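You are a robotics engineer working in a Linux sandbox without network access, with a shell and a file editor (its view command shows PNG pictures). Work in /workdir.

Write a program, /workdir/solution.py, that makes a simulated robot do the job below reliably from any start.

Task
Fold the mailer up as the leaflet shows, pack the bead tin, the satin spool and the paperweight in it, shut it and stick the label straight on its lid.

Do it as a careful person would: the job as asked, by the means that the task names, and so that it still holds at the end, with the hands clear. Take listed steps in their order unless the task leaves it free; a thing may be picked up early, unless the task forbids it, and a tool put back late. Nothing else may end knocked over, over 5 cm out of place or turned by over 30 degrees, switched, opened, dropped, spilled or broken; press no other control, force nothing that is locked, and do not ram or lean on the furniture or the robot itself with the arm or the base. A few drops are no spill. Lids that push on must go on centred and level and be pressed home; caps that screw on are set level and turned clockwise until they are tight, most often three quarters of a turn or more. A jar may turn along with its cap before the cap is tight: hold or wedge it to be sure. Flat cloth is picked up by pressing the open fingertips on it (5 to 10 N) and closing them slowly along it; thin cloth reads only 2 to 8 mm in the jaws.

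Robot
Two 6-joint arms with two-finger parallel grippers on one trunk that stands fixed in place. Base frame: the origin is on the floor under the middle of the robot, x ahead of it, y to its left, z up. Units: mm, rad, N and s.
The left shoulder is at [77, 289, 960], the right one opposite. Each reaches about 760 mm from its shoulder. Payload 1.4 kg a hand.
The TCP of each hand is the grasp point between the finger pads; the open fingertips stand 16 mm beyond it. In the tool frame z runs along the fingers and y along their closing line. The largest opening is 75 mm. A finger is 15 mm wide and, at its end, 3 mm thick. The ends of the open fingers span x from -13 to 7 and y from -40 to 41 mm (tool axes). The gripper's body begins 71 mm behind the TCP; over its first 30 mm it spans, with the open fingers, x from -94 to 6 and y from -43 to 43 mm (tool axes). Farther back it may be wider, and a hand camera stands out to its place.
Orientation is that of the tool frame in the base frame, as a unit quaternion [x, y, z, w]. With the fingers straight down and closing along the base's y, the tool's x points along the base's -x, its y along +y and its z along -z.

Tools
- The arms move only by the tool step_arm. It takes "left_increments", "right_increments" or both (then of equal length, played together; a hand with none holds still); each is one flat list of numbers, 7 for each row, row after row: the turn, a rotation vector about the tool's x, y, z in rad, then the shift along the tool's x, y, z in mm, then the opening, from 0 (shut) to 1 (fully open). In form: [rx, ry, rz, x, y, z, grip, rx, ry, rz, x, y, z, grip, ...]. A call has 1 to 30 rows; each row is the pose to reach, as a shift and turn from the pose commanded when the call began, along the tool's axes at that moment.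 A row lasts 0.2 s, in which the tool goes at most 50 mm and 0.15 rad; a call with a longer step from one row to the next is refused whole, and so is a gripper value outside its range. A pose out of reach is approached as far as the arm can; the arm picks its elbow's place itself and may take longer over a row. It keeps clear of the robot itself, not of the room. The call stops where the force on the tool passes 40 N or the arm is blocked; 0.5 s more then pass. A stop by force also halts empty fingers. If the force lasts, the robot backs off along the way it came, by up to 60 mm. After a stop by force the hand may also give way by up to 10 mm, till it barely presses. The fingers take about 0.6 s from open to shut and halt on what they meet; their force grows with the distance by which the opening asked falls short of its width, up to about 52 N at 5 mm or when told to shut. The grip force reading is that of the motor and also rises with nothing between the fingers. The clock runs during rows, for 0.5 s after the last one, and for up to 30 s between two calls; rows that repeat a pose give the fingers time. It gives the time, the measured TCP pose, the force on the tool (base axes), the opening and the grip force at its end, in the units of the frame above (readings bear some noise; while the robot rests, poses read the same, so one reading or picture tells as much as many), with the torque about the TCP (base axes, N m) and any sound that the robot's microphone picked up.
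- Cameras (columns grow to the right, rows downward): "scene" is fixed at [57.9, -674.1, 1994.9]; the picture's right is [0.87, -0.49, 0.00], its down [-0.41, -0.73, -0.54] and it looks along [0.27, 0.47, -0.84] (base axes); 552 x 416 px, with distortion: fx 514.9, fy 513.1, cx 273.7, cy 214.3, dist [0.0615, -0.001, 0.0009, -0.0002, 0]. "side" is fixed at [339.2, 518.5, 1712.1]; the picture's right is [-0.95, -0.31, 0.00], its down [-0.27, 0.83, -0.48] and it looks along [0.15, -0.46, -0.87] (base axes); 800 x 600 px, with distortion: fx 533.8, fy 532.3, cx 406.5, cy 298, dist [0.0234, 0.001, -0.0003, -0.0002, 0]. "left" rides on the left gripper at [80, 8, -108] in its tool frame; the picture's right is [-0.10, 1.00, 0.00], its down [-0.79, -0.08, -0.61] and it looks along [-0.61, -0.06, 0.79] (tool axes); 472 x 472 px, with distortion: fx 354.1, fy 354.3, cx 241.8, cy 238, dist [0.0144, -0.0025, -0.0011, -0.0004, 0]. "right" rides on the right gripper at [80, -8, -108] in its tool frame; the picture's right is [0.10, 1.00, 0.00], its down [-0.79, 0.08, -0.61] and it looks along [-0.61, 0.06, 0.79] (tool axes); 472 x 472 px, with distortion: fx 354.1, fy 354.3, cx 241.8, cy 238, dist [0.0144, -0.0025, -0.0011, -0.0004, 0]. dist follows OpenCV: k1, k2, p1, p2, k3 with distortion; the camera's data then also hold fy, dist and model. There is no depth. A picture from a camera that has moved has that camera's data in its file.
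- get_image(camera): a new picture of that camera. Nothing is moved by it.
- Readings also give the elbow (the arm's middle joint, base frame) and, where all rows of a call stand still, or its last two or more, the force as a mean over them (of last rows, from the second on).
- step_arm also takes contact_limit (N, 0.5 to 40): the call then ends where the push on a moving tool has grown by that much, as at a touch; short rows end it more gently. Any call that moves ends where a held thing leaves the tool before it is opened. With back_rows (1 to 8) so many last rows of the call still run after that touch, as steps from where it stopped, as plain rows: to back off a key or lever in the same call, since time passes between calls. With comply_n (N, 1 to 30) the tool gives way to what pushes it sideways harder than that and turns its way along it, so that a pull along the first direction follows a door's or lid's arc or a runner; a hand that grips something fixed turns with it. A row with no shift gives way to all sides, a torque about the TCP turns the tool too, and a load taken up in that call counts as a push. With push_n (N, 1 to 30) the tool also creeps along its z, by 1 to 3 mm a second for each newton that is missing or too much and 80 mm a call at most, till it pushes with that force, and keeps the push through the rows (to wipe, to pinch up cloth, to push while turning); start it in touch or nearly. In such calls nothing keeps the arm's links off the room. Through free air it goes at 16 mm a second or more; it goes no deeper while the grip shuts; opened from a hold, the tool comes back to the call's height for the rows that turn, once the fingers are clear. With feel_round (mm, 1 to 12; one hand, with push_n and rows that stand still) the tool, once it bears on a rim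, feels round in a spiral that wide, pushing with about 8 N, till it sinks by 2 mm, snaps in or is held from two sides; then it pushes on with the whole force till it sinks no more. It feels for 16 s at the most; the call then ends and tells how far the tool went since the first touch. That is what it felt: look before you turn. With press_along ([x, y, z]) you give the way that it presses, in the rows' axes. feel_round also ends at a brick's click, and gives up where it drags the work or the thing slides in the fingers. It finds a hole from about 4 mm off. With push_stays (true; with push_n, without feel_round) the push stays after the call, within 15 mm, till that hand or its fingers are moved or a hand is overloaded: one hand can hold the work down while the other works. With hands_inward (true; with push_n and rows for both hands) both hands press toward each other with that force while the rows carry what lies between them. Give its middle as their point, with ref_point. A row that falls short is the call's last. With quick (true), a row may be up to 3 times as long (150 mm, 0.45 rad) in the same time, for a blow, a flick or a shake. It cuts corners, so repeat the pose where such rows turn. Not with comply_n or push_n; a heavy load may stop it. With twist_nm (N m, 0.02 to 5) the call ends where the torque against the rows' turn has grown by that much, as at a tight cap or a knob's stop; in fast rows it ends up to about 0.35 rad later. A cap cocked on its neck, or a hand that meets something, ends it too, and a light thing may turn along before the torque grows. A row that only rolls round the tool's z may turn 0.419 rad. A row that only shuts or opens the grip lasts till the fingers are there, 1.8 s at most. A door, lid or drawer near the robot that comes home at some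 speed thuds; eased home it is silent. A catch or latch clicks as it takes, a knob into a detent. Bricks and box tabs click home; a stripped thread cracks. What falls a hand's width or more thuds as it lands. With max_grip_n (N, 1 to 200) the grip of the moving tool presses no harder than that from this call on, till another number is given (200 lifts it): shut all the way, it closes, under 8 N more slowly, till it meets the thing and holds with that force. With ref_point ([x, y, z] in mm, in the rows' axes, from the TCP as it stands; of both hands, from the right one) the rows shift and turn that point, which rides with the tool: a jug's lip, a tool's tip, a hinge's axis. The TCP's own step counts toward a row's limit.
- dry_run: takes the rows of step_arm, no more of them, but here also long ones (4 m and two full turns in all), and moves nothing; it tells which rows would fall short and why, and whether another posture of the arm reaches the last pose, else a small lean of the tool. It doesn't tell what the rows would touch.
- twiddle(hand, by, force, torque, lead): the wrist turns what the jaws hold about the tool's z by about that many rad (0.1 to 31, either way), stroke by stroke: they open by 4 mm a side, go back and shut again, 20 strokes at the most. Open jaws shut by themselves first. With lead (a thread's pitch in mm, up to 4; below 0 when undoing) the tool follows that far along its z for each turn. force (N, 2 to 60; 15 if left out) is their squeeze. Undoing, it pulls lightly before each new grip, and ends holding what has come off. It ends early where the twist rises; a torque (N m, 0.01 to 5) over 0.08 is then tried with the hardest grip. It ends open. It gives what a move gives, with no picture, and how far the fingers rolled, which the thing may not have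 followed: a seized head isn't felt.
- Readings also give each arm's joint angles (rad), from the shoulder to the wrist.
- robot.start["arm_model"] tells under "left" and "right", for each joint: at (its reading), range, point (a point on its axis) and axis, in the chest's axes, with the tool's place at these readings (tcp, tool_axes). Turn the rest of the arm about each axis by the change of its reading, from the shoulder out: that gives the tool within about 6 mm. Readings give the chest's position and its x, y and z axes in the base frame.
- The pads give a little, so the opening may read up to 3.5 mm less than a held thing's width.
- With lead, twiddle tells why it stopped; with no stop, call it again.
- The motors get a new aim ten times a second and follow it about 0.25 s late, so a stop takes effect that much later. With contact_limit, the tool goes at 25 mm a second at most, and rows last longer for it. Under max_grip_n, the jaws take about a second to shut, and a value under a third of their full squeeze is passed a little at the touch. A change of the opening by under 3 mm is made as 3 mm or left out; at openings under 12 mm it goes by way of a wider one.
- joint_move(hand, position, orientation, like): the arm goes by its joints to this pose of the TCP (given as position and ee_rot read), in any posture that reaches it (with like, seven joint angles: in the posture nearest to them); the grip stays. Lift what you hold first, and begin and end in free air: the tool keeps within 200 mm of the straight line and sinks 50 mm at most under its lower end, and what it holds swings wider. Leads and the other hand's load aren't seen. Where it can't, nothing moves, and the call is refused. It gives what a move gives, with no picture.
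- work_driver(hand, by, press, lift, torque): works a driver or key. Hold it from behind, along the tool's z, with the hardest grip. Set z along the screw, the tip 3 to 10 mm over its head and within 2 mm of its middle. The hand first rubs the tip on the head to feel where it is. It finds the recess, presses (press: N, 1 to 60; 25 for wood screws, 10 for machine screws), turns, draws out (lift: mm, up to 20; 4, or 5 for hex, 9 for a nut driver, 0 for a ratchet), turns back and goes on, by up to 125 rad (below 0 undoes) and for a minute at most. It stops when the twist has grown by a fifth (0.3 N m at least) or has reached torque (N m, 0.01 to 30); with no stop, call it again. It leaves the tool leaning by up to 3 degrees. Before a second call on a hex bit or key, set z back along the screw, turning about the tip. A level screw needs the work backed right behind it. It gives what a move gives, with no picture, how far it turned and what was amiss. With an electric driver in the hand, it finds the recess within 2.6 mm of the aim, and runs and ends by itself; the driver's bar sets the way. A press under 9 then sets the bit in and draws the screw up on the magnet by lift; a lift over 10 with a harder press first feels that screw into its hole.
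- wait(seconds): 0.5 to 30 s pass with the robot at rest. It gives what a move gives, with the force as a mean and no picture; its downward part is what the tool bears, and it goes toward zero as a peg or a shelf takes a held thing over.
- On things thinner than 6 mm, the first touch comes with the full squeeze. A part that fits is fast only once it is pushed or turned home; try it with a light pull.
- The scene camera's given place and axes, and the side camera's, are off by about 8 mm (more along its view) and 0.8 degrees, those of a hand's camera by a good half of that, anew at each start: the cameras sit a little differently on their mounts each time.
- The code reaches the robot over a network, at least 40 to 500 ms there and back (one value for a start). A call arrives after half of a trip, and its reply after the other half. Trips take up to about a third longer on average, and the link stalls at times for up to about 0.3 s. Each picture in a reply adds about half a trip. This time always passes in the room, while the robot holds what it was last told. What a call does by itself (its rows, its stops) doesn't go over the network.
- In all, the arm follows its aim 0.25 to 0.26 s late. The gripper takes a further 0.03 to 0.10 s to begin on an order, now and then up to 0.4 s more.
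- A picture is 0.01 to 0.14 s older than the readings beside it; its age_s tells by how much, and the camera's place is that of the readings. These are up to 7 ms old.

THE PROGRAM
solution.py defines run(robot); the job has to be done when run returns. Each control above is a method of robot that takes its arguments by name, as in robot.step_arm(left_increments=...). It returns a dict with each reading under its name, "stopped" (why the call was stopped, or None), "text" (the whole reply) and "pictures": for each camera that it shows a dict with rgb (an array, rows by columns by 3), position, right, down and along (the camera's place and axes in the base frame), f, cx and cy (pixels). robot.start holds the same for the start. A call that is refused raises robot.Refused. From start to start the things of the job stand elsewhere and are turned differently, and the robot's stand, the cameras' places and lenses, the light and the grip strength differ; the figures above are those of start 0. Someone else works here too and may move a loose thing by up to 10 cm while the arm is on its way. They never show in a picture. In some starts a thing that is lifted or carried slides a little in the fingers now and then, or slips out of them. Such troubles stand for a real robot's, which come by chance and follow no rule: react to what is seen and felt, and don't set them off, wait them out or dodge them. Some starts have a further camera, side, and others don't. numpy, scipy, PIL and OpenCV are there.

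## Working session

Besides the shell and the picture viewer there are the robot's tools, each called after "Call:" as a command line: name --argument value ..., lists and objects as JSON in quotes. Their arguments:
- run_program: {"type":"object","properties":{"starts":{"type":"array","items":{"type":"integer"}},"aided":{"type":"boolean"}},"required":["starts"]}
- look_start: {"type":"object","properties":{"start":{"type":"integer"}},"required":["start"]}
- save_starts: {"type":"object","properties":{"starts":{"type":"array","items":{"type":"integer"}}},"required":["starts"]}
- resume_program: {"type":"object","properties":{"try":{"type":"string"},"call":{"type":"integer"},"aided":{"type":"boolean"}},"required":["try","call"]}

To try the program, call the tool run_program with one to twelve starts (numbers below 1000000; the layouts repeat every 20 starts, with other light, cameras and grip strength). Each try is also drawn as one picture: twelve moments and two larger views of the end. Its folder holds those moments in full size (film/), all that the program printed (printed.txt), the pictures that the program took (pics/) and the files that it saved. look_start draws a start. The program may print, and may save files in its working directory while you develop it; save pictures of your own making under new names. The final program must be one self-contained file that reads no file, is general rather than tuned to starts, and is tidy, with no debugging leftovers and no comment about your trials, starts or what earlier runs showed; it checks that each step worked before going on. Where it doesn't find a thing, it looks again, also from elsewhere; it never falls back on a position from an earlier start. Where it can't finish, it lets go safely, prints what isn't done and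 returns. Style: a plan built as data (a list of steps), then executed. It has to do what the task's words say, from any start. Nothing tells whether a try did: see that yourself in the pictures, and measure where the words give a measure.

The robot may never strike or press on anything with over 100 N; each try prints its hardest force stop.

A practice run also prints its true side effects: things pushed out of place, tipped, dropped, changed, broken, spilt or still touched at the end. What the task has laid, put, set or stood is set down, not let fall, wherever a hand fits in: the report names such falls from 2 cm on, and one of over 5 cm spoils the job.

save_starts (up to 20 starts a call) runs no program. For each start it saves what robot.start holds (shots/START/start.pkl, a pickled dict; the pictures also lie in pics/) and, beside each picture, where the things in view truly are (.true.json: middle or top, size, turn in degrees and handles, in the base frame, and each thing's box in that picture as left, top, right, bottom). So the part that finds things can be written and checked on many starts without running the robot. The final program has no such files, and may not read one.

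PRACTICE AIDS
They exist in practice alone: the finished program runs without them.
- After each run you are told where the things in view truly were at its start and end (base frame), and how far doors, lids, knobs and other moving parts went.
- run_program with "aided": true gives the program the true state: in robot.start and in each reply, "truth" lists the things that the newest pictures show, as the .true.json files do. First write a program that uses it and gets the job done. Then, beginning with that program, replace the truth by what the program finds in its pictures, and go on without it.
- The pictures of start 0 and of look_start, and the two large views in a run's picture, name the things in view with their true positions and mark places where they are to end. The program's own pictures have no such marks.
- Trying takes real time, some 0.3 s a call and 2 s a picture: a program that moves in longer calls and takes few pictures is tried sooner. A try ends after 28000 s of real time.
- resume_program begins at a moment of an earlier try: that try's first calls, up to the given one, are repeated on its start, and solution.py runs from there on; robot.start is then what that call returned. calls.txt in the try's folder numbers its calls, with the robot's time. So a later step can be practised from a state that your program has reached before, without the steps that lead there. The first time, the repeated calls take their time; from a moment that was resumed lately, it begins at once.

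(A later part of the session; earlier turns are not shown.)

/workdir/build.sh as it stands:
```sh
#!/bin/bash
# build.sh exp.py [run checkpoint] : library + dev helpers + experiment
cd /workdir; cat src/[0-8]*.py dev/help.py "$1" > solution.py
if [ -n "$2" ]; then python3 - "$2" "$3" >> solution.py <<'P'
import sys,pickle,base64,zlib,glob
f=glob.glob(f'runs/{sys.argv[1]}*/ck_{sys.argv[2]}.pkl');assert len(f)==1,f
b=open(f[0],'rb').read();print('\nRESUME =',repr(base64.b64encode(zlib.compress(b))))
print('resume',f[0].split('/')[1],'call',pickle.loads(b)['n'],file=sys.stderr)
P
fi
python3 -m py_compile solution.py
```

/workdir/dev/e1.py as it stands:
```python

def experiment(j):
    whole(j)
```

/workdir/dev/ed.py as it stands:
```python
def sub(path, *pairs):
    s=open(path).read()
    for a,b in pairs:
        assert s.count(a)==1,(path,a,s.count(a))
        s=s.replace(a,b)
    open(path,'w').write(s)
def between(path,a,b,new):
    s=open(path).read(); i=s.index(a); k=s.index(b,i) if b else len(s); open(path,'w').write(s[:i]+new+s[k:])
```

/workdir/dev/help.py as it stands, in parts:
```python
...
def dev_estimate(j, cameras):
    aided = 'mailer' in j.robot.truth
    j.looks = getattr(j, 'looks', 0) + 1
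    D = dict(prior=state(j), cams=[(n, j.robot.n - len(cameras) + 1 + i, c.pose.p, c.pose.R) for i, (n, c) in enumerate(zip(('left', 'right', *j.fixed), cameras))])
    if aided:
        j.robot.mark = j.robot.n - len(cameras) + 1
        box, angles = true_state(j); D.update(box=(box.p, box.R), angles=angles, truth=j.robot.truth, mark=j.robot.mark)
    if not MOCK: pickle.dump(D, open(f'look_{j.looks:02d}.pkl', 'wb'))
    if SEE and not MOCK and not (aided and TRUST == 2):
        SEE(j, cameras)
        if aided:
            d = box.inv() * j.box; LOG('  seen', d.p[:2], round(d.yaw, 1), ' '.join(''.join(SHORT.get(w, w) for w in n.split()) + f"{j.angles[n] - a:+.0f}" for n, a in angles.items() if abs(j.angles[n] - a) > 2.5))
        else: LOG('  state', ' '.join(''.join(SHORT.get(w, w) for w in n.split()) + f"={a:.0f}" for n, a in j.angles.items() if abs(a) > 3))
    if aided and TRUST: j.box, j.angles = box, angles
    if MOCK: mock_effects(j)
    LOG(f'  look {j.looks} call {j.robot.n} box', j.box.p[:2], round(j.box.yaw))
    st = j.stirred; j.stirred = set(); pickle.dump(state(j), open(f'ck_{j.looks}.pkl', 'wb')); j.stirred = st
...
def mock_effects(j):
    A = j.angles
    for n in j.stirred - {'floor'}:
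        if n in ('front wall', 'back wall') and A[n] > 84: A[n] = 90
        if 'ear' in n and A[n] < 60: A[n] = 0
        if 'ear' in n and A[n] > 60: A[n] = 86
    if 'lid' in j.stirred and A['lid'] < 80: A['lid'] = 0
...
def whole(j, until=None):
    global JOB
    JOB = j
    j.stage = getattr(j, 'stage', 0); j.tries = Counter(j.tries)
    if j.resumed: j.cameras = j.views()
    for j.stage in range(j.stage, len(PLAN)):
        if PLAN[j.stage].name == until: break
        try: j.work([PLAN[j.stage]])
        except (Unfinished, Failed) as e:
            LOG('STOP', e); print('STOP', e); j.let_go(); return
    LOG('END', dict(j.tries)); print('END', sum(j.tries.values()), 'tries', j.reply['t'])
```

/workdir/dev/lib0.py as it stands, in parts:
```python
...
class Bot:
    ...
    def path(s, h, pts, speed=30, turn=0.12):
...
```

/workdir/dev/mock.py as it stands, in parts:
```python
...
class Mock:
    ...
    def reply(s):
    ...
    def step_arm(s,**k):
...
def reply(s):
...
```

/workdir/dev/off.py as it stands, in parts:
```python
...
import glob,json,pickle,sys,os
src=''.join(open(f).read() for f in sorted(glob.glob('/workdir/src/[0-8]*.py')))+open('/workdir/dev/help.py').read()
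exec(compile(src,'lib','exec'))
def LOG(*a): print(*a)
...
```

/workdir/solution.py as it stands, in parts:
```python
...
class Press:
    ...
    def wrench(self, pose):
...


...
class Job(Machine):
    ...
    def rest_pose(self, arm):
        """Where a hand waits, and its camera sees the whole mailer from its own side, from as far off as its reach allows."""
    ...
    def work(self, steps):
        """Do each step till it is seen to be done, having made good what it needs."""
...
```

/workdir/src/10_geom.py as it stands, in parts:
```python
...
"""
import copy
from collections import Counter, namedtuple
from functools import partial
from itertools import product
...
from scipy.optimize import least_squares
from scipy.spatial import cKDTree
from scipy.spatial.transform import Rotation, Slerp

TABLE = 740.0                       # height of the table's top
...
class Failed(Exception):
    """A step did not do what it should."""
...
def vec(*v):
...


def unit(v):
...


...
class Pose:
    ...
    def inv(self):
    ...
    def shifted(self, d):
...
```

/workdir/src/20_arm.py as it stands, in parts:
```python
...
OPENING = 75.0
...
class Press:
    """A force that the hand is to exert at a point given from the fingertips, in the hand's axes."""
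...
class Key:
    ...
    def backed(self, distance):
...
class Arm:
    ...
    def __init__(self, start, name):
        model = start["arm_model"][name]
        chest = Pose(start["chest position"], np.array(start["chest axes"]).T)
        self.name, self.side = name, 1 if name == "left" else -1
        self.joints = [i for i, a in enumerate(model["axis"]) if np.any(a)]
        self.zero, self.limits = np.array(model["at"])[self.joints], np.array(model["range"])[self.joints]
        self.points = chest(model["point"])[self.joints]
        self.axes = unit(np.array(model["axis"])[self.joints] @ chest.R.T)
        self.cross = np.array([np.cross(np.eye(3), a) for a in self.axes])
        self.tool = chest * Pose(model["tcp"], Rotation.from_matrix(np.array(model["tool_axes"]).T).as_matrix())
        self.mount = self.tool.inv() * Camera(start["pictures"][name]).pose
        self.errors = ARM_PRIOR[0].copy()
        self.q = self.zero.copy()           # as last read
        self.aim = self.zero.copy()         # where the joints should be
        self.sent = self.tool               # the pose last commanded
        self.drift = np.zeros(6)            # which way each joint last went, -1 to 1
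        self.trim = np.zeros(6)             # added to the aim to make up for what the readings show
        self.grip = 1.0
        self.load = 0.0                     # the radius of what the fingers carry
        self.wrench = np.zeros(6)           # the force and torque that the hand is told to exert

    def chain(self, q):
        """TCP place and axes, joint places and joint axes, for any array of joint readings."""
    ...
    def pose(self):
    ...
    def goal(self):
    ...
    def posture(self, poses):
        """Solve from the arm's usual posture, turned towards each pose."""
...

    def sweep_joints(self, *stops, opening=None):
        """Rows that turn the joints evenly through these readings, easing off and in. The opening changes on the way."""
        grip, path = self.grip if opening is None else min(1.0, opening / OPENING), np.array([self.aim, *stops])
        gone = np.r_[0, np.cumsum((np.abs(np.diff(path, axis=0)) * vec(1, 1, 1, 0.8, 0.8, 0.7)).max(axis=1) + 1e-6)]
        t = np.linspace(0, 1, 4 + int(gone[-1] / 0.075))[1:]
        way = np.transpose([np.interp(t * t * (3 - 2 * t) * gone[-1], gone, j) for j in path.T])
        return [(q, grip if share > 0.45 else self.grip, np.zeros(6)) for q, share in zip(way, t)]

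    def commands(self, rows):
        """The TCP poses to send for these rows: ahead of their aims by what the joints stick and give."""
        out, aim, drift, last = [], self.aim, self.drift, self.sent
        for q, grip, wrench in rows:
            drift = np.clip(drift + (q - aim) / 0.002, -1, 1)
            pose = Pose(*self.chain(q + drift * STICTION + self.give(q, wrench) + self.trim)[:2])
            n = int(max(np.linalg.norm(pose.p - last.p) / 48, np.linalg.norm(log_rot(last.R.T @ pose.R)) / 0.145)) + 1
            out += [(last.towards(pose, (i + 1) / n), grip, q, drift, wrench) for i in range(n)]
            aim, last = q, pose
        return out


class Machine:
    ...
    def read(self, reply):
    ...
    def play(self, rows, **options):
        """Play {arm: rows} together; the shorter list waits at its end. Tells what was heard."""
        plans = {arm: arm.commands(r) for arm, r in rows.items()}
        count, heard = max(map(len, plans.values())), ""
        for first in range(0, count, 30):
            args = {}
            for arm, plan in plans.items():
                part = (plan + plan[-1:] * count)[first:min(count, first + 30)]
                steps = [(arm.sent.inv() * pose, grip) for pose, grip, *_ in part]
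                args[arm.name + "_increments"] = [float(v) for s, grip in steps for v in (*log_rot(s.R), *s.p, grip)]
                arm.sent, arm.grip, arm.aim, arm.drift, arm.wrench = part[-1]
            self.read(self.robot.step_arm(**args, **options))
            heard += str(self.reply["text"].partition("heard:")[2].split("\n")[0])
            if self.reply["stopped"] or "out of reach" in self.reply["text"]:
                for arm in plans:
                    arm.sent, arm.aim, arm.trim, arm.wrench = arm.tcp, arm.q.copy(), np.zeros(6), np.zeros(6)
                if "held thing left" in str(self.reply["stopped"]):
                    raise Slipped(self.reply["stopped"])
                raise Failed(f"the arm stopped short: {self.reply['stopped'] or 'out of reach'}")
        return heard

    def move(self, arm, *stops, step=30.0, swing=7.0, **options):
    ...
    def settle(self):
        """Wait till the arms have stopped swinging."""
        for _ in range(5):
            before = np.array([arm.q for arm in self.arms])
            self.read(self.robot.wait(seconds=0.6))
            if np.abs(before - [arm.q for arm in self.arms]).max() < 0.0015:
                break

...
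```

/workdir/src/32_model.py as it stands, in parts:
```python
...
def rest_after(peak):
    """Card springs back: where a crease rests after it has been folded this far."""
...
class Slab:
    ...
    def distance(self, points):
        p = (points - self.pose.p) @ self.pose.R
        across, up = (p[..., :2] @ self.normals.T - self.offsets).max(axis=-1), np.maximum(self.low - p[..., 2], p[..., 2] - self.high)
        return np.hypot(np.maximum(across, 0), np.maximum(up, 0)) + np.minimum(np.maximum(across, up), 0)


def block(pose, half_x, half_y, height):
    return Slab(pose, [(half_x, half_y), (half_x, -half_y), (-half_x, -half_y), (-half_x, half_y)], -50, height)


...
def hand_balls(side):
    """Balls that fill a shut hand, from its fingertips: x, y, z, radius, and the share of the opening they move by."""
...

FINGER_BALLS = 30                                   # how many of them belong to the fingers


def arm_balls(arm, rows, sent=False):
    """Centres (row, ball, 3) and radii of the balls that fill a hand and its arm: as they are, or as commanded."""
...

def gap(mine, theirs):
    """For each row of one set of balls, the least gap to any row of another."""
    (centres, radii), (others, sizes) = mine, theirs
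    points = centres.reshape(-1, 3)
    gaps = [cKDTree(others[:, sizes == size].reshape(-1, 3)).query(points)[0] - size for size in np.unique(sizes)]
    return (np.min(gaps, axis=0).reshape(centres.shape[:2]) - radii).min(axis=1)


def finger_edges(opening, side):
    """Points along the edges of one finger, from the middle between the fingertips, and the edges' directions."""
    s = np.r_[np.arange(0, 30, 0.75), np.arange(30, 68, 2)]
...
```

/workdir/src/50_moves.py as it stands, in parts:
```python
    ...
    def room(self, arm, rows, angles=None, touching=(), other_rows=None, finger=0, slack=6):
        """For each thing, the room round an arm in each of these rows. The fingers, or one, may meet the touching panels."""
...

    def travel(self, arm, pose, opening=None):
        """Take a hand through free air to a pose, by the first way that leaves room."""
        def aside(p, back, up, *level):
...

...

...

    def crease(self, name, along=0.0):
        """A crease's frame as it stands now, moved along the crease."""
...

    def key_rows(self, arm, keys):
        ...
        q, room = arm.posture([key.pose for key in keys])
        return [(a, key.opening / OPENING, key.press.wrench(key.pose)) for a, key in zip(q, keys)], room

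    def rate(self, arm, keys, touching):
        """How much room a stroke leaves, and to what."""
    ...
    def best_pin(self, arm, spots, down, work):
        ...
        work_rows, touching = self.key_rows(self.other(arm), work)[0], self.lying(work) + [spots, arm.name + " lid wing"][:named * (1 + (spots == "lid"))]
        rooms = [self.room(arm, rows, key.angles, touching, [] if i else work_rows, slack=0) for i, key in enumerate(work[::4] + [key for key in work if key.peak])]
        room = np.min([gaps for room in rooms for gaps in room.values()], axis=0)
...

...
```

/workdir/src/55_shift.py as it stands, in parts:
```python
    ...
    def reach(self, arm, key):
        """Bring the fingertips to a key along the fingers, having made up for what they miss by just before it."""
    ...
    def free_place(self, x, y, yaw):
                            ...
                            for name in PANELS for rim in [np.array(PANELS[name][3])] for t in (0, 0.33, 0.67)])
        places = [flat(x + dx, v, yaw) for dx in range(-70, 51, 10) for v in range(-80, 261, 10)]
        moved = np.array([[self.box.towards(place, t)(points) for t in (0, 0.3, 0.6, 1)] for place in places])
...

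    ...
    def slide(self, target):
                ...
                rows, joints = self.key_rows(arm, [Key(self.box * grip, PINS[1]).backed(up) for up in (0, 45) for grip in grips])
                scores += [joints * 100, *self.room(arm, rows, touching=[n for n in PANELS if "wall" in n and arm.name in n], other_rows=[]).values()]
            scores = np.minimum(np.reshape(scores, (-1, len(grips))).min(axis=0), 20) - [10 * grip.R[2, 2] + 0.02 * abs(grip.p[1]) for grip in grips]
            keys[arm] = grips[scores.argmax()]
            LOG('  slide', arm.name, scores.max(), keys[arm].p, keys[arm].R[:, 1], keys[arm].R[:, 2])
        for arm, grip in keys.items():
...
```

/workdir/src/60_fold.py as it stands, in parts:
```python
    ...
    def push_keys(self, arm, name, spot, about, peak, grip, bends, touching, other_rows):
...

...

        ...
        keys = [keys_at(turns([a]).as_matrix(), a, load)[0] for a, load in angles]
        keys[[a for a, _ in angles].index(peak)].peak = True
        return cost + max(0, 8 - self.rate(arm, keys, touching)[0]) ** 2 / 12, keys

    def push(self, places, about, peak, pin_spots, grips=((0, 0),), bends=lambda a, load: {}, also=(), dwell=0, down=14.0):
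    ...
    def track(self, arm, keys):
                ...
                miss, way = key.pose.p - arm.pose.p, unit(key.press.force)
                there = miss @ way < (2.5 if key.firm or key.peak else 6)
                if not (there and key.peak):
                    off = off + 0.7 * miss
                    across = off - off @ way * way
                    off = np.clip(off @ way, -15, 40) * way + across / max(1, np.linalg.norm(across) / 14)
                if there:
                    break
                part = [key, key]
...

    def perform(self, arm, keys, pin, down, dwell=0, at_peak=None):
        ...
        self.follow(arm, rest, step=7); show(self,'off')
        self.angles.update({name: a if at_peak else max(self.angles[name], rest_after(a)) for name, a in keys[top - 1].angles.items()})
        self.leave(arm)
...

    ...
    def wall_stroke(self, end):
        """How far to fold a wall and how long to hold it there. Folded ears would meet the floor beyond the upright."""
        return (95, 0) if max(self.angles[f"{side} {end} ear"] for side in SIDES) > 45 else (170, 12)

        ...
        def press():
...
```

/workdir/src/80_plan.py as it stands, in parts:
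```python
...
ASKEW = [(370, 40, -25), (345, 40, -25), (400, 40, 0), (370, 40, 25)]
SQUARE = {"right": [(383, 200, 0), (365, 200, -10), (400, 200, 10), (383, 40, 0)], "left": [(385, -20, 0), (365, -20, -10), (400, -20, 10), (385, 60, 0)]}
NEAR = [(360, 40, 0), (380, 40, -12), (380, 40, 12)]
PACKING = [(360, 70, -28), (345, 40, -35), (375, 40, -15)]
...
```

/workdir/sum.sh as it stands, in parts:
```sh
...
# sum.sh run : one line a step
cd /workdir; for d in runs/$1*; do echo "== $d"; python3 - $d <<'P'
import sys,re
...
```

```bash
cd /workdir && cat > lg.sh <<'EOF'
#!/bin/bash
# lg.sh rundir pattern [lines] : the log of one step
cd /workdir; d=$(ls -d runs/$1* | head -1); awk -v p="$2" '/^##/{on=($0~p)} on' $d/log.txt | sed -E "s/np.float64//g; s/([0-9]\.[0-9])[0-9]{4,}/\1/g; s/,74[0-9] (-?[0-9]+) t0/ \1/; s/ op0.0//; s/\[ +/[/g; s/  +/ /g" | grep -vE "${X:-^ (look|lag|slide)}" | cut -c1-${W:-190} | head -${3:-40}
EOF
chmod +x lg.sh; ./lg.sh 083_start15 'raise the front wall [01]'; echo; ./lg.sh 083_start0 'raise the back wall 0';  ./lg.sh 083_start0 'raise the front wall 0'; echo; ./lg.sh 083_start9 'raise the front wall 0'
```

```text
## raise the front wall 0 call 168
 pin right [15. -185. 2.2] 60.0 [-0.5 0.9 0. ] [0. 0. -1.] twist 1.07 (38, 'stand')
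 push front wall 170 [(12.2), (2.6), (1.5), (1.5), (1.7), (27.2), (1.7), (4.2)] 2.4 ('front wall', (24, -1), (11.4)) ('left', ((19.6), 'stand'), 'slant', [1, 1, 1, 1, 1, 1])
 option [370. 0.] -25 2.5
171 pin r at[15. -182.6 5.1] err[-0. 2.4 2.9] felt[0.3 -0.4 -20.3] op60.0 | M375,-5 -23 bw=23.3 lid=-0.5
173 [61] l at[-61.4 26.8 55.3] err[6.7 -3.4 7.2] felt[-0.8 0.8 1.2] op24.4 | M378,-7 -24 fw=26.8 Lfe=-0.6
178 [170] l at[-8.8 25.4 17.8] err[-8.6 3.2 -9.9] felt[0.7 -0.3 -2.8] op24.3 | M378,-7 -24 
180 off | M378,-7 -24 
 state fw=27 bw=25? Rbe=47
## raise the front wall 1 call 188
 pin right [15. -40. 3.8] 32.0 [-1. -0. 0.3] [-0.3 -0. -1. ] twist 0.64 (5, 'front wall')
 pin right [15. -40. 3.8] 32.0 [-1. -0. 0.3] [-0.3 -0. -1. ] twist 0.64 (5, 'front wall')
 pin right [15. -40. 4.2] 0 [-0.8 -0.5 0.3] [-0.3 0. -1. ] twist 0.81 (5, 'front wall')
 pin right [15. -40. 4.2] 0 [-0.8 -0.5 0.3] [-0.3 0. -1. ] twist 0.81 (5, 'front wall')
 pin left [15. 185. 2.2] 60.0 [0.5 -0.9 0. ] [0. 0. -1.] twist 0.86 (11, 'other arm')
 pin left [15. 185. 2.2] 60.0 [0.5 -0.9 0. ] [0. 0. -1.] twist 0.86 (11, 'other arm')
 pin left [15. 40. 6.2] 32.0 [-0.2 -0.7 0.7] [-0.2 -0.6 -0.7] twist 0.63 (-17, 'other arm')
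 pin left [15. 40. 5.3] 0 [-0.9 0.4 -0.3] [-0. -0.6 -0.8] twist 0.81 (1, 'front wall')
 pin right [15. -185. 3.8] 60.0 [-0.5 0.8 0.3] [-0.1 0.2 -1. ] twist 0.82 (38, 'satin spool')
 push front wall 170 [(8.9), (5.0), (3.2), (2.5), (4.6), (284.7), (4.6), (175.3)] 5.5 ('front wall', (24, -1), (12.6)) ('left', ((14.2), 'stand'), 'slant', [38, 5, 1, 1, 1, 1, 2])
 option [370. 0.] -25 5.6
192 pin r at[15.2 -183.9 6.6] err[0.2 1.1 2.8] felt[-0.1 0. -21. ] op59.8 | M378,-7 -24 
194 [37] l at[-78.7 -31.4 28.7] err[9.8 -4.3 7.1] felt[0.1 0.3 -0.2] op24.4 | M378,-7 -24 fw=19.3
200 [170] l at[-14.1 -28.9 12.8] err[-7.6 5.7 -7. ] felt[2.3 -1.3 -5. ] op24.4 | M378,-7 -24 
202 off | M378,-7 -24 
 state fw=19 bw=23? Rbe=47

## raise the back wall 0 call 354
 pin left [15. 185. 2.2] 60.0 [-0.5 -0.9 0. ] [0. 0. -1.] twist 0.63 (23, 'feeder')
 push back wall 170 [(54.9), (41.6), inf, (4.3), (1.4), (6.8)] 1.7 ('lid', (0, 0), (13.3)) ('right', ((17.2), 'right lid wing'), 'slant', [2, 1, 1, 15, 1, 1])
 option [370. 40.] -25 1.7
357 pin l at[18.1 184.4 4.3] err[3.1 -0.6 2.1] felt[-0.3 0.2 -18.3] op59.8 | M364,38 -25 bw=61.5
 travel right -11 right lid wing
359 [78, 1] r at[98. -72.8 93.6] err[18.8 -10.8 7.8] felt[-5. 6.7 -5.5] | M363,41,749 -25 t5 Low=4.9 Lbe=2.1 bw=33.0 lid=2.2 Rbe=14.8 Rlidwg=-11.3
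360 [78, 1] r at[96.3 -68.2 92. ] err[30.2 -13.8 11.7] felt[-7.2 8.4 -6.8] | M363,41,749 -25 t5 tuckflap=3.8
361 [78, 1] r at[93.4 -67.1 92. ] err[38.5 -13.9 12.4] felt[-9.1 9.8 -7.9] | M363,41,748 -25 t4 bw=35.3
362 [78, 1] r at[89.9 -66.8 93.1] err[43.7 -13.1 12.1] felt[-10. 9.7 -7.8] | M363,41,747 -25 t4 Low=3.8 Lbe=1.1 bw=37.4
364 [101, 1] r at[60.6 -60.2 98. ] err[56.6 -5.3 20.6] felt[-14. 11.1 -10.2] | M353,60,748 -29 t4 Lwt=-1.2 Liw=1.3 bw=40.8 Rlidwg=-13.2
365 [101, 1] r at[62.6 -60.5 93.7] err[57.8 -4.3 20.1] felt[-14.3 10.9 -10.2] | M353,61,748 -29 t4 bw=39.1
366 [101, 1] r at[63. -60.7 92.1] err[58. -3.5 19.1] felt[-14.3 10.3 -9.9] | M353,62,748 -29 t4 Rlidwg=-14.4
!! raise the back wall the card does not give way
 state fw=97 bw=38? Lfe=-45 Rfe=-45 Rbe=15
## raise the front wall 0 call 297
 pin right [15. -185. 2.2] 60.0 [-0.5 0.9 0. ] [0. 0. -1.] twist 1.02 (26, 'other arm')
 push front wall 170 [(3.7), (3.5), (1.5), (2.3), (1.9), (45.7), (2.0), (12.2)] 2.6 ('front wall', (24, 1), (11.1)) ('left', ((20.8), 'floor'), 'slant', [1, 1, 1, 1, 1, 1])
 option [370. 40.] -25 2.7
300 pin r at[13.5 -182.9 3. ] err[-1.5 2.1 0.8] felt[-0.2 0.1 -21.8] op59.8 | M365,38 -19 lid=-0.9
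 travel left -4 left front ear
303 [63] l at[-67. 26.7 50.5] err[-0.9 -2.2 2.3] felt[0.8 0.6 1.2] op24.4 | M365,38,743 -19 t1 fw=61.6
308 [158] l at[4.3 26.4 35. ] err[6.7 -2.1 18.4] felt[15.2 -5.1 -22.7] op24.2 | M374,34 -21 Lfe=-22.4 fw=147.1 Rfe=-21.5
309 [170] l at[18. 24.5 33.6] err[21.3 -5.1 31.4] felt[14.9 -5.4 -23.2] op23.9 | M385,29 -24 Lfe=-31.5 fw=150.2 Rfe=-30.7
310 [170] l at[19.1 24.8 31.2] err[26.6 -5.9 38.5] felt[15.8 -5.7 -24.1] op23.7 | M385,29 -24 Lfe=-43.2 fw=153.6 Rfe=-42.7
311 [170] l at[21.7 24.3 26.9] err[28. -6.2 41. ] felt[15.2 -5.5 -23.9] op23.7 | M385,29 -25 Lfe=-63.5 fw=159.9 Rfe=-63.4
312 [170] l at[22.9 24.1 24.8] err[28.6 -6.4 42.4] felt[15. -5.5 -24. ] op23.7 | M386,28 -25 Lfe=-76.7 fw=162.9 Rfe=-76.7
314 off | M386,28 -25 Lfe=-45.1 fw=97.8 Rfe=-45.1
 state fw=98 bw=34 Lfe=-45 Rfe=-45 Rbe=20

## raise the front wall 0 call 173
 pin right [15. -130. 3.8] 32.0 [-0.8 0.5 0.3] [-0.2 0.1 -1. ] twist 1.09 (16, 'right back ear')
 push front wall 170 [(5.8), (10.1), (3.4), (8.1), (16.0), (330.0), (10.0), (452.4)] 5.5 ('front wall', (24, 1), (9.4)) ('left', ((13.1), 'left front ear'), 'slant', [2, 1, 1, 1, 1, 1])
 option [360. 160.] -25 5.5
176 pin r at[14.4 -130. 5.5] err[-0.6 -0. 1.7] felt[0.2 -0.6 -19.9] op32.0 | M340,186 -22 
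179 [59] l at[-70.1 29.2 45.9] err[-0.9 0.3 -0.4] felt[1.2 -0.1 0.3] op23.8 | M340,186 -22 fw=56.4
184 [170] l at[4.3 25.7 32.8] err[5.3 5.3 17. ] felt[12.2 -7.5 -21.5] op23.4 | M349,182 -26 fw=148.0 Lfe=-23.8 Rfe=-22.5
185 [170] l at[5.2 24.8 28.6] err[8.5 5.3 22.5] felt[14.7 -9.2 -26. ] op23.1 | M349,182 -26 fw=152.6 Lfe=-38.2 Rfe=-36.2
186 [170] l at[8.2 23.7 26.7] err[14.4 4.5 27.3] felt[14.7 -9.9 -27.1] op22.8 | M351,181 -27 fw=155.2 Lfe=-51.0 Low=0.9 Rfe=-52.2
 call 187 ['stops so far: 1, the hardest at 43 N', 'stopped in row 3 (left hand): the force on the tool passed its limit at 43 N (the readings are from after the stop); the commanded pose is
!! raise the front wall the arm stopped short: stopped in row 3 (left hand): the force on the tool passed its limit at 43 N (the readings are from after the stop); the commanded pose is now 
 call 188 ['stops so far: 1, the hardest at 43 N'] None
 call 189 ['stops so far: 1, the hardest at 43 N'] None
 call 190 ['stops so far: 1, the hardest at 43 N'] None
 call 191 ['stops so far: 1, the hardest at 43 N'] None
 call 192 ['stops so far: 1, the hardest at 43 N'] None
 state fw=88 bw=31? Lfe=-14 Lbe=23? Rfe=-24
```

```bash
cd /workdir && grep -E "^ *(9[2-6]) " runs/083_start1/calls.txt | cut -c1-260; grep -E "^ *(9[6-9]|100) " runs/083_start15/calls.txt | cut -c1-260; grep -h "out of reach" runs/0[0-8]*/log.txt | sed -E 's/.*can: //; s/[0-9.]+ mm and [0-9.]+ rad//; s/[0-9]+/N/g' | sort | uniq -c | sort -rn | head -12; sed -n 1,3p runs/083_start1/calls.txt | cut -c1-300;  grep -h "leant" runs/083*/log.txt | cut -c1-100 | head
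```

```text
92 187.4 s step_arm
93 190.4 s step_arm
94 193.3 s step_arm
95 196.2 s step_arm
96 199.3 s step_arm
96 170.9 s step_arm
97 172.5 s step_arm
98 174.1 s step_arm
99 175.7 s step_arm
100 177.1 s step_arm
     52 row N (row N: the arm would meet the other arm; short by )'] None
     20 !!  start the back wall the arm stopped short: out of reach
     20     raise Failed(f"the arm stopped short: {self.reply['stopped'] or 'out of reach'}")
     13 <run_path>.Failed: the arm stopped short: out of reach
      6 row N (row N: the arm would meet the robot's body; short by )"] None
      2 row N (row N: the arm would meet the robot's body; short by )", 'stops so far: N, the hardest at N N'] None
      2 !!  raise the front wall the arm stopped short: out of reach
      2 !!  fold in the right front ear the arm stopped short: out of reach
      1 row N (row N: the arm would meet the other arm; short by )', 'the right forearm leant on something, up to N N'] None
      1 row N (row N: the arm would meet the other arm; short by )', 'the left forearm leant on something, up to N N'] None
      1 !!  start the front wall the arm stopped short: out of reach
1 4.0 s step_arm
2 4.3 s get_image
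3 4.8 s get_image
   call 112 ['the right forearm leant on something, up to 7 N'] None
   call 208 ['the left forearm leant on something, up to 6 N'] None
```

```bash
cd /workdir && python3 - <<'EOF'
import sys; sys.path.insert(0,'/workdir/dev')
from ed import *
import os; os.chdir('src')
sub('10_geom.py',("import copy\n","import copy\nimport re\n"),("from scipy.spatial import cKDTree\n","from scipy.spatial.distance import cdist\n"))
between('32_model.py','def gap(','def finger_edges','''def gap(mine, theirs):
    """For each row of one set of balls, the least gap to any row of another. Balls that add nothing are left out."""
    (centres, radii), (others, sizes) = [(c[:, COARSE], r[COARSE]) for c, r in (mine, theirs)]
    others = np.c_[others.reshape(-1, 3), np.tile(sizes, len(others))]
    others = others[np.unique((others / 9).round(), axis=0, return_index=True)[1]]
    gaps = (cdist(centres.reshape(-1, 3), others[:, :3]) - others[:, 3]).min(axis=1)
    return (gaps.reshape(centres.shape[:2]) - radii).min(axis=1)


''')
sub('32_model.py',("FINGER_BALLS = 30                                   # how many of them belong to the fingers\n","FINGER_BALLS = 30                                   # how many of them belong to the fingers\nCOARSE = np.r_[0, 1, 4, 5, 12, 13, 16, 17, 24:62]   # those that matter to the other arm\n"))
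sub('20_arm.py',("        self.load = 0.0 ","        self.astray = False                 # whether a stop has left the commanded pose in doubt\n        self.load = 0.0 "),
("""    def sweep_joints(self, *stops, opening=None):""","""    def sweep_joints(self, *stops, opening=None, pace=0.075):"""),
("4 + int(gone[-1] / 0.075)","4 + int(gone[-1] / pace)"),
("""            self.read(self.robot.step_arm(**args, **options))""","""            self.read(self.robot.step_arm(**args, **options))
            short = re.search(r"out of reach.*?row (\\d+)", self.reply["text"])"""),
("""            if self.reply["stopped"] or "out of reach" in self.reply["text"]:
                for arm in plans:
                    arm.sent, arm.aim, arm.trim, arm.wrench = arm.tcp, arm.q.copy(), np.zeros(6), np.zeros(6)
""","""            if self.reply["stopped"] or short:
                for arm, plan in plans.items():
                    arm.sent, arm.aim, arm.wrench, arm.astray = arm.tcp, arm.q.copy(), np.zeros(6), True
                    if not self.reply["stopped"]:
                        arm.sent, arm.grip, arm.aim, arm.drift, arm.wrench = plan[min(len(plan) - 1, max(0, first + int(short[1]) - 2))]
"""),
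("        self.trim = np.zeros(6)             # added to the aim to make up for what the readings show\n",""),(" + self.trim",""),
('''        """Wait till the arms have stopped swinging."""
''','''        """Wait till the arms, in free air, have stopped swinging."""
        for arm in self.arms:
            if arm.astray:
                self.read(self.robot.joint_move(hand=arm.name, position=arm.sent.p.tolist(), like=list(self.reply[arm.name + "_joint angles"]),
                                                orientation=Rotation.from_matrix(arm.sent.R).as_quat().tolist()))
                arm.astray = False; LOG('  resync', arm.tcp.p - arm.sent.p, arm.pose.p - arm.goal.p)
'''))
between('50_moves.py','    def travel(','    def crease(','''    def lack(self, arm, stops, opening):
        """How much room a way through these joint readings lacks. It should have that of its ends, and more away from them."""
        rows = arm.sweep_joints(*stops, opening=opening, pace=0.028)
        tips, lacks = arm.chain(np.array([row[0] for row in rows]))[0], {}
        away = [0.1 * np.linalg.norm(tips - tips[end], axis=1) for end in (0, -1)]
        for name, gaps in self.room(arm, rows).items():
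            lacks[name] = np.maximum(0, np.minimum(np.minimum(gaps[0] + away[0], gaps[-1] + away[1]), 18) - gaps)
        worst = max(lacks, key=lambda name: lacks[name].max())
        return lacks[worst].max() + 0.02 * np.sum(list(lacks.values())), worst

    def travel(self, arm, pose, opening=None, must=False):
        """Take a hand through free air to a pose: by the first plain way that leaves room, or else by one mended at random."""
        def aside(p, back, up, *level):
            return p.shifted(vec(*level or (0, 0), up) - back * p.R[:, 2])

        here, rng, shifts = arm.goal, np.random.default_rng(0), [(0, 60), (70, 0), (50, 80), (0, 150)]
        shifts += list(rng.uniform((0, 0, -70, -90), (80, 110, 60, 90), (14, 4)))
        q, joints = arm.posture([pose] + [aside(p, *shift) for p in (here, pose) for shift in shifts])
        if joints[0] < 0.03:
            raise Failed(f"the {arm.name} hand cannot reach {pose.p.round()}")
        goal, (outs, ins) = q[0], np.split(np.where(joints[1:, None] > 0.05, q[1:], np.repeat([arm.aim, q[0]], len(shifts), axis=0)), 2)
        ways = [(arm.aim, goal)] + [way for out, back in zip(outs, ins) for way in ((out, goal), (arm.aim, back), (out, back))]
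        best = (np.inf,)
        for i in range(220):
            if i < len(ways):
                way = np.linspace(*ways[i], 3)
            else:
                way = best[2] + rng.normal(0, rng.choice((0.05, 0.12, 0.3)), (3, 6)) * vec(0.6, 0.6, 0.6, 1, 1, 1.5) * (rng.random((3, 1)) < 0.6)
                way = np.clip(way, np.maximum(arm.limits[:, 0] + 0.08, vec(-9, -9, 0.36, -9, -9, -9)), arm.limits[:, 1] - 0.08)
            best = min(best, (*self.lack(arm, [*way, goal], opening), way), key=lambda b: b[0])
            if best[0] < 2.5 + i / 60:
                break
        if i > 60: LOG('   travel', arm.name, round(best[0]), best[1], i)
        if best[0] > 14 and not must:
            raise Failed(f"the {arm.name} hand finds no way past the {best[1]}")
        self.play({arm: arm.sweep_joints(*best[2], goal, opening=opening)})

    def leave(self, arm):
        self.travel(arm, self.rest_pose(arm), OPENING, must=True)

    def let_go(self):
        """After a mishap: stop pressing, open the fingers a little, draw the hands back and take them away."""
        self.stirred.add("floor")
        for arm in sorted(self.arms, key=lambda arm: arm.name == self.holder):
            arm.load = 0.0
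            for away in (-arm.pose.R[:, 2], Z, unit(Z + arm.side * Y), Z / 1000):
                try:
                    if arm.pose.p[2] < TABLE + 240:
                        here = arm.pose
                        self.move(arm, Press(), here, arm.opening + 14, here, here, here.shifted(45 * away), step=8, max_grip_n=200)
                    self.leave(arm)
                    break
                except (Failed, self.robot.Refused) as trouble:
                    print(f"drawing back: {trouble}")
        self.holder, self.down = None, 0

''')
sub('60_fold.py',
("        keys[[a for a, _ in angles].index(peak)].peak = True\n        return cost + max(0, 8 - self.rate(arm, keys, touching)[0]) ** 2 / 12, keys",
"        keys[[a for a, _ in angles].index(peak)].peak = True\n        keys = [keys[0].backed(30), *keys, keys[-1].backed(30)]\n        return cost + max(0, 8 - self.rate(arm, keys, touching)[0]) ** 2 / 12, keys"),
("""                there = miss @ way < (2.5 if key.firm or key.peak else 6)
                if not (there and key.peak):
""","""                there, blocked = miss @ way < (2.5 if key.firm or key.peak else 6), (arm.felt - key.press.force) @ way > 9
                if blocked and not there and i > 0.7 * len(keys):
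                    return off
                if not (blocked or there and key.peak):
"""),
("                if there:\n                    break","                if there or blocked:\n                    break"),
("else (170, 12)",'else ({"front": 152, "back": 170}[end], 13)'))
sub('55_shift.py',("""other_rows=[]).values()]
""","""other_rows=[]).values()]
                centres, radii = arm_balls(arm, rows)
                scores.append((arm.side * self.box.inv()(centres)[..., 1] - radii)[:, :-8].min(axis=1) - 10)
"""))
EOF
python3 -c "
exec(open('/workdir/dev/off.py').read())
print(len(hand_balls(1)))"
./build.sh dev/e1.py; export OMP_NUM_THREADS=1; (MD=/tmp/mock9 python3 dev/mock.py 9 &  python3 -m cProfile -o /tmp/prof dev/mock.py 0; wait); python3 -c "
import pstats; pstats.Stats('/tmp/prof').sort_stats('cumtime').print_stats(38)" | grep -E "solution|mock|method|numpy" | awk '{print $1,$2,$4,$6}' | sed 's/solution.py:[0-9]*//' | tr '\n' ';'; sed -i 's#for d in runs/$1\*; do#for d in $(ls -d runs/$1* 2>/dev/null || echo $1); do#' sum.sh; ./sum.sh /tmp/mock; ./sum.sh /tmp/mock9
```

```text
47
END 30 tries 1445.299999999998
mock 9 t 1445 cpu 200 ok
END 30 tries 1490.6999999999991
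mock 0 t 1491 cpu 281 ok
start back wall@3 c6 S > ; start front wall@38 c5 > ; raise front wall@62 c2 travel right 0 leaflet 61 > ; raise front wall 1@81 c0 > ; raise front wall 2@95 c0 S > ; lift back wall@117 c1 S > ; raise back wall@141 c4 travel right 0 leaflet 73 > ; right back ear@158 c9 S > ; left back ear@185 c25 c8 S > ; right front ear@211 c3 S > ; left front ear@238 c3 > ; crease right side@256 c13 > ; square front wall@270 c0 > ; square front wall 1@281 c0 > ; square front wall 2@292 c0 S > ; roll right side@311 c9 S > ; lock right tabs@352 c1 > ; crease left side@359 c14 S > ; roll left side@382 c10 > ; lock left tabs@415 c2 > ; pack paperweight@422 c13 S travel right 0 leaflet 69 > ; pack satin spool@444 c17 > ; pack bead tin@456 c11 travel right 0 leaflet 62 > ; fold tuck flap@469 c16 S > ; fold left wing@498 c1 > ; fold right wing@519 c1 > ; shut lid@540 c0 S > ; lay label on lid@568 c7 > ; press label on@585 END {'find the things': 1, 'start the back wall': 1, 'start the front wall': 1, 'raise the front wall': 3, 'li > 
== /tmp/mock9
start back wall@3 c9 S > ; start front wall@40 c11 > ; raise front wall@64 c3 > ; raise front wall 1@80 c1 > ; raise front wall 2@96 c1 S > ; lift back wall@119 c2 S > ; raise back wall@143 c1 > ; right back ear@159 c11 S > ; left back ear@186 c16 > ; right front ear@204 c5 > ; left front ear@222 c2 > ; crease right side@241 c13 > ; square front wall@255 c0 > ; square front wall 1@266 c0 > ; square front wall 2@277 c0 S > ; roll right side@296 c9 S > ; lock right tabs@338 c1 > ; crease left side@345 c10 S > ; roll left side@368 c4 > ; lock left tabs@401 c3 > ; pack paperweight@410 c11 S travel right 4 tuck 68 > ; pack satin spool@431 c14 > ; pack bead tin@443 c11 travel right 0 leaflet 71 > ; fold tuck flap@456 c16 S > ; fold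 left wing@484 c1 > ; fold right wing@505 c1 > ; shut lid@526 c0 S > ; lay label on lid@553 c7 > ; press label on@569 END {'find the things': 1, 'start the back wall': 1, 'start the front wall': 1, 'raise the front wall': 3, 'li > 
```

```bash
cd /workdir && python3 - <<'EOF'
import sys; sys.path.insert(0,'/workdir/dev')
from ed import *
import os; os.chdir('src')
between('32_model.py','        p = (points - self.pose.p) @ self.pose.R','\n\ndef block','''        p = self.pose.R.T @ points.reshape(-1, 3).T - (self.pose.p @ self.pose.R)[:, None]
        across, up = (self.normals @ p[:2] - self.offsets[:, None]).max(axis=0), np.maximum(self.low - p[2], p[2] - self.high)
        return (np.sqrt(np.maximum(across, 0) ** 2 + np.maximum(up, 0) ** 2) + np.minimum(np.maximum(across, up), 0)).reshape(points.shape[:-1])
''')
sub('50_moves.py',("""        return [(a, key.opening / OPENING, key.press.wrench(key.pose)) for a, key in zip(q, keys)], room""",
"""        at, force, torque = np.swapaxes([(key.pose.R @ key.press.at, key.press.force, key.press.torque) for key in keys], 0, 1)
        return list(zip(q, [key.opening / OPENING for key in keys], np.c_[force, np.cross(at, force) + torque])), room"""),
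("""        rooms = [self.room(arm, rows, key.angles, touching, [] if i else work_rows, slack=0) for i, key in enumerate(work[::4] + [key for key in work if key.peak])]""",
"""        rooms = [self.room(arm, rows, key.angles, touching, [] if i else work_rows[::2], slack=0) for i, key in enumerate(work[1::5] + [key for key in work if key.peak])]"""),
("if i > 60: LOG","if best[0] > 2.5: LOG"))
sub('60_fold.py',("max(self.angles[name], rest_after(a))","max(self.angles[name], rest_after(a) + min(8, dwell / 2))"))
sub('../dev/help.py',("A[n] > 84: A[n] = 90","A[n] > 80: A[n] = 90"),("    LOG('END', dict(j.tries))","    LOG('END cpu', round(__import__('time').process_time()))"),
("    LOG(f'  look {j.looks} call {j.robot.n} box', j.box.p[:2], round(j.box.yaw))","    LOG(f'  look {j.looks} call {j.robot.n} box', j.box.p[:2], round(j.box.yaw), 'cpu', round(__import__('time').process_time()), __import__('time').strftime('%M:%S'))"))
EOF
./build.sh dev/e1.py; export OMP_NUM_THREADS=1; (MD=/tmp/mock9 python3 dev/mock.py 2 &  python3 -m cProfile -o /tmp/prof dev/mock.py 15; wait); python3 -c "
import pstats; pstats.Stats('/tmp/prof').sort_stats('tottime').print_stats(14)" | grep -E "solution|mock|method|numpy" | awk '{print $1,$2,$4,$6}' | sed 's/solution.py:[0-9]*//; s#/nix.*/##' | tr '\n' ';';  ./sum.sh /tmp/mock | sed 's/ > ;/;/g'; ./sum.sh /tmp/mock9| sed 's/ > ;/;/g'
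```

```text
END 25 tries 1222.4999999999995
mock 2 t 1222 cpu 143 ok
END 25 tries 1282.9999999999989
mock 15 t 1283 cpu 183 ok
274956 28.283 29.973 (chain);3062394 18.496 18.496 {method;3552 11.115 11.115 {built-in;181564 10.881 12.304 (distance);4483 7.705 25.086 (touch_keys);3552 7.628 22.112 (gap);246968 5.846 22.507 (log_rot);56007 5.143 26.029 (true_chain);666030 4.695 9.693 (turn);6511164 4.556 4.582 {built-in;248191 4.316 8.519 numeric.py:2373(isclose);317431 3.591 4.989 _index_tricks_impl.py:344(__getitem__);984411 2.993 5.137 _linalg.py:2623(norm);2529 2.927 29.500 (solve);== /tmp/mock
start back wall@3 c6 S; start front wall@37 c9; raise front wall@61 c2 travel right 4 trunk 68; lift back wall@80 c1; raise back wall@96 c50 c1 S; right back ear@121 c12 S; left back ear@147 c21 c20 c58 c21 S; right front ear@173 c6 S; left front ear@199 c5; crease right side@217 c14; roll right side@231 c7; lock right tabs@264 c2; crease left side@271 c22 c14 S; roll left side@293 cinf c31 c30 cinf S; lock left tabs@334 c2 S; pack paperweight@349 c13 S; pack satin spool@371 c17; pack bead tin@383 c11; fold tuck flap@396 c16 S; fold left wing@425 c1; fold right wing@446 c2; shut lid@467 c5 S travel left 3 tuck 58; lay label on lid@495 c7; press label on@512 END cpu 173 > 
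== /tmp/mock9
start back wall@3 c14 c14 c10 S; start front wall@37 c11 S; raise front wall@74 c2; lift back wall@90 c1; raise back wall@106 c1; right back ear@122 c15 S; left back ear@149 c10; right front ear@167 c6; left front ear@185 c4; crease right side@203 c14; roll right side@217 c12; lock right tabs@250 c1; crease left side@257 c14 S; roll left side@280 c5; lock left tabs@313 c3; pack paperweight@320 c13 S; pack satin spool@341 c17; pack bead tin@353 c11; fold tuck flap@365 c16 S; fold left wing@394 c1; fold right wing@415 c2; shut lid@436 c5 S travel left 3 tuck 58; lay label on lid@464 c7; press label on@481 END cpu 133 > 
```

```bash
cd /workdir && python3 - <<'EOF'
import sys; sys.path.insert(0,'/workdir/dev')
from ed import *
sub('src/80_plan.py',('''SQUARE = {"right": [(383, 200, 0), (365, 200, -10), (400, 200, 10), (383, 40, 0)], "left": [(385, -20, 0), (365, -20, -10), (400, -20, 10), (385, 60, 0)]}''',
'''SQUARE = {"right": [(383, 200, 0), (365, 200, -10), (400, 200, 10), (383, 40, 0)],
          "left": [(385, -20, 0), (385, -100, 0), (365, -60, -10), (400, -60, 10)]}'''))
sub('src/55_shift.py',("range(-80, 261, 10)","range(-120, 261, 10)"))
EOF
./build.sh dev/e1.py; (for i in $(seq 12); do sleep 60; top -bn1 | head -12 | tail -6 | awk '{printf "%s:%s ", $9,$12}'; echo; done > /tmp/top.txt 2>&1 &)
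```

```text
(no output)
```

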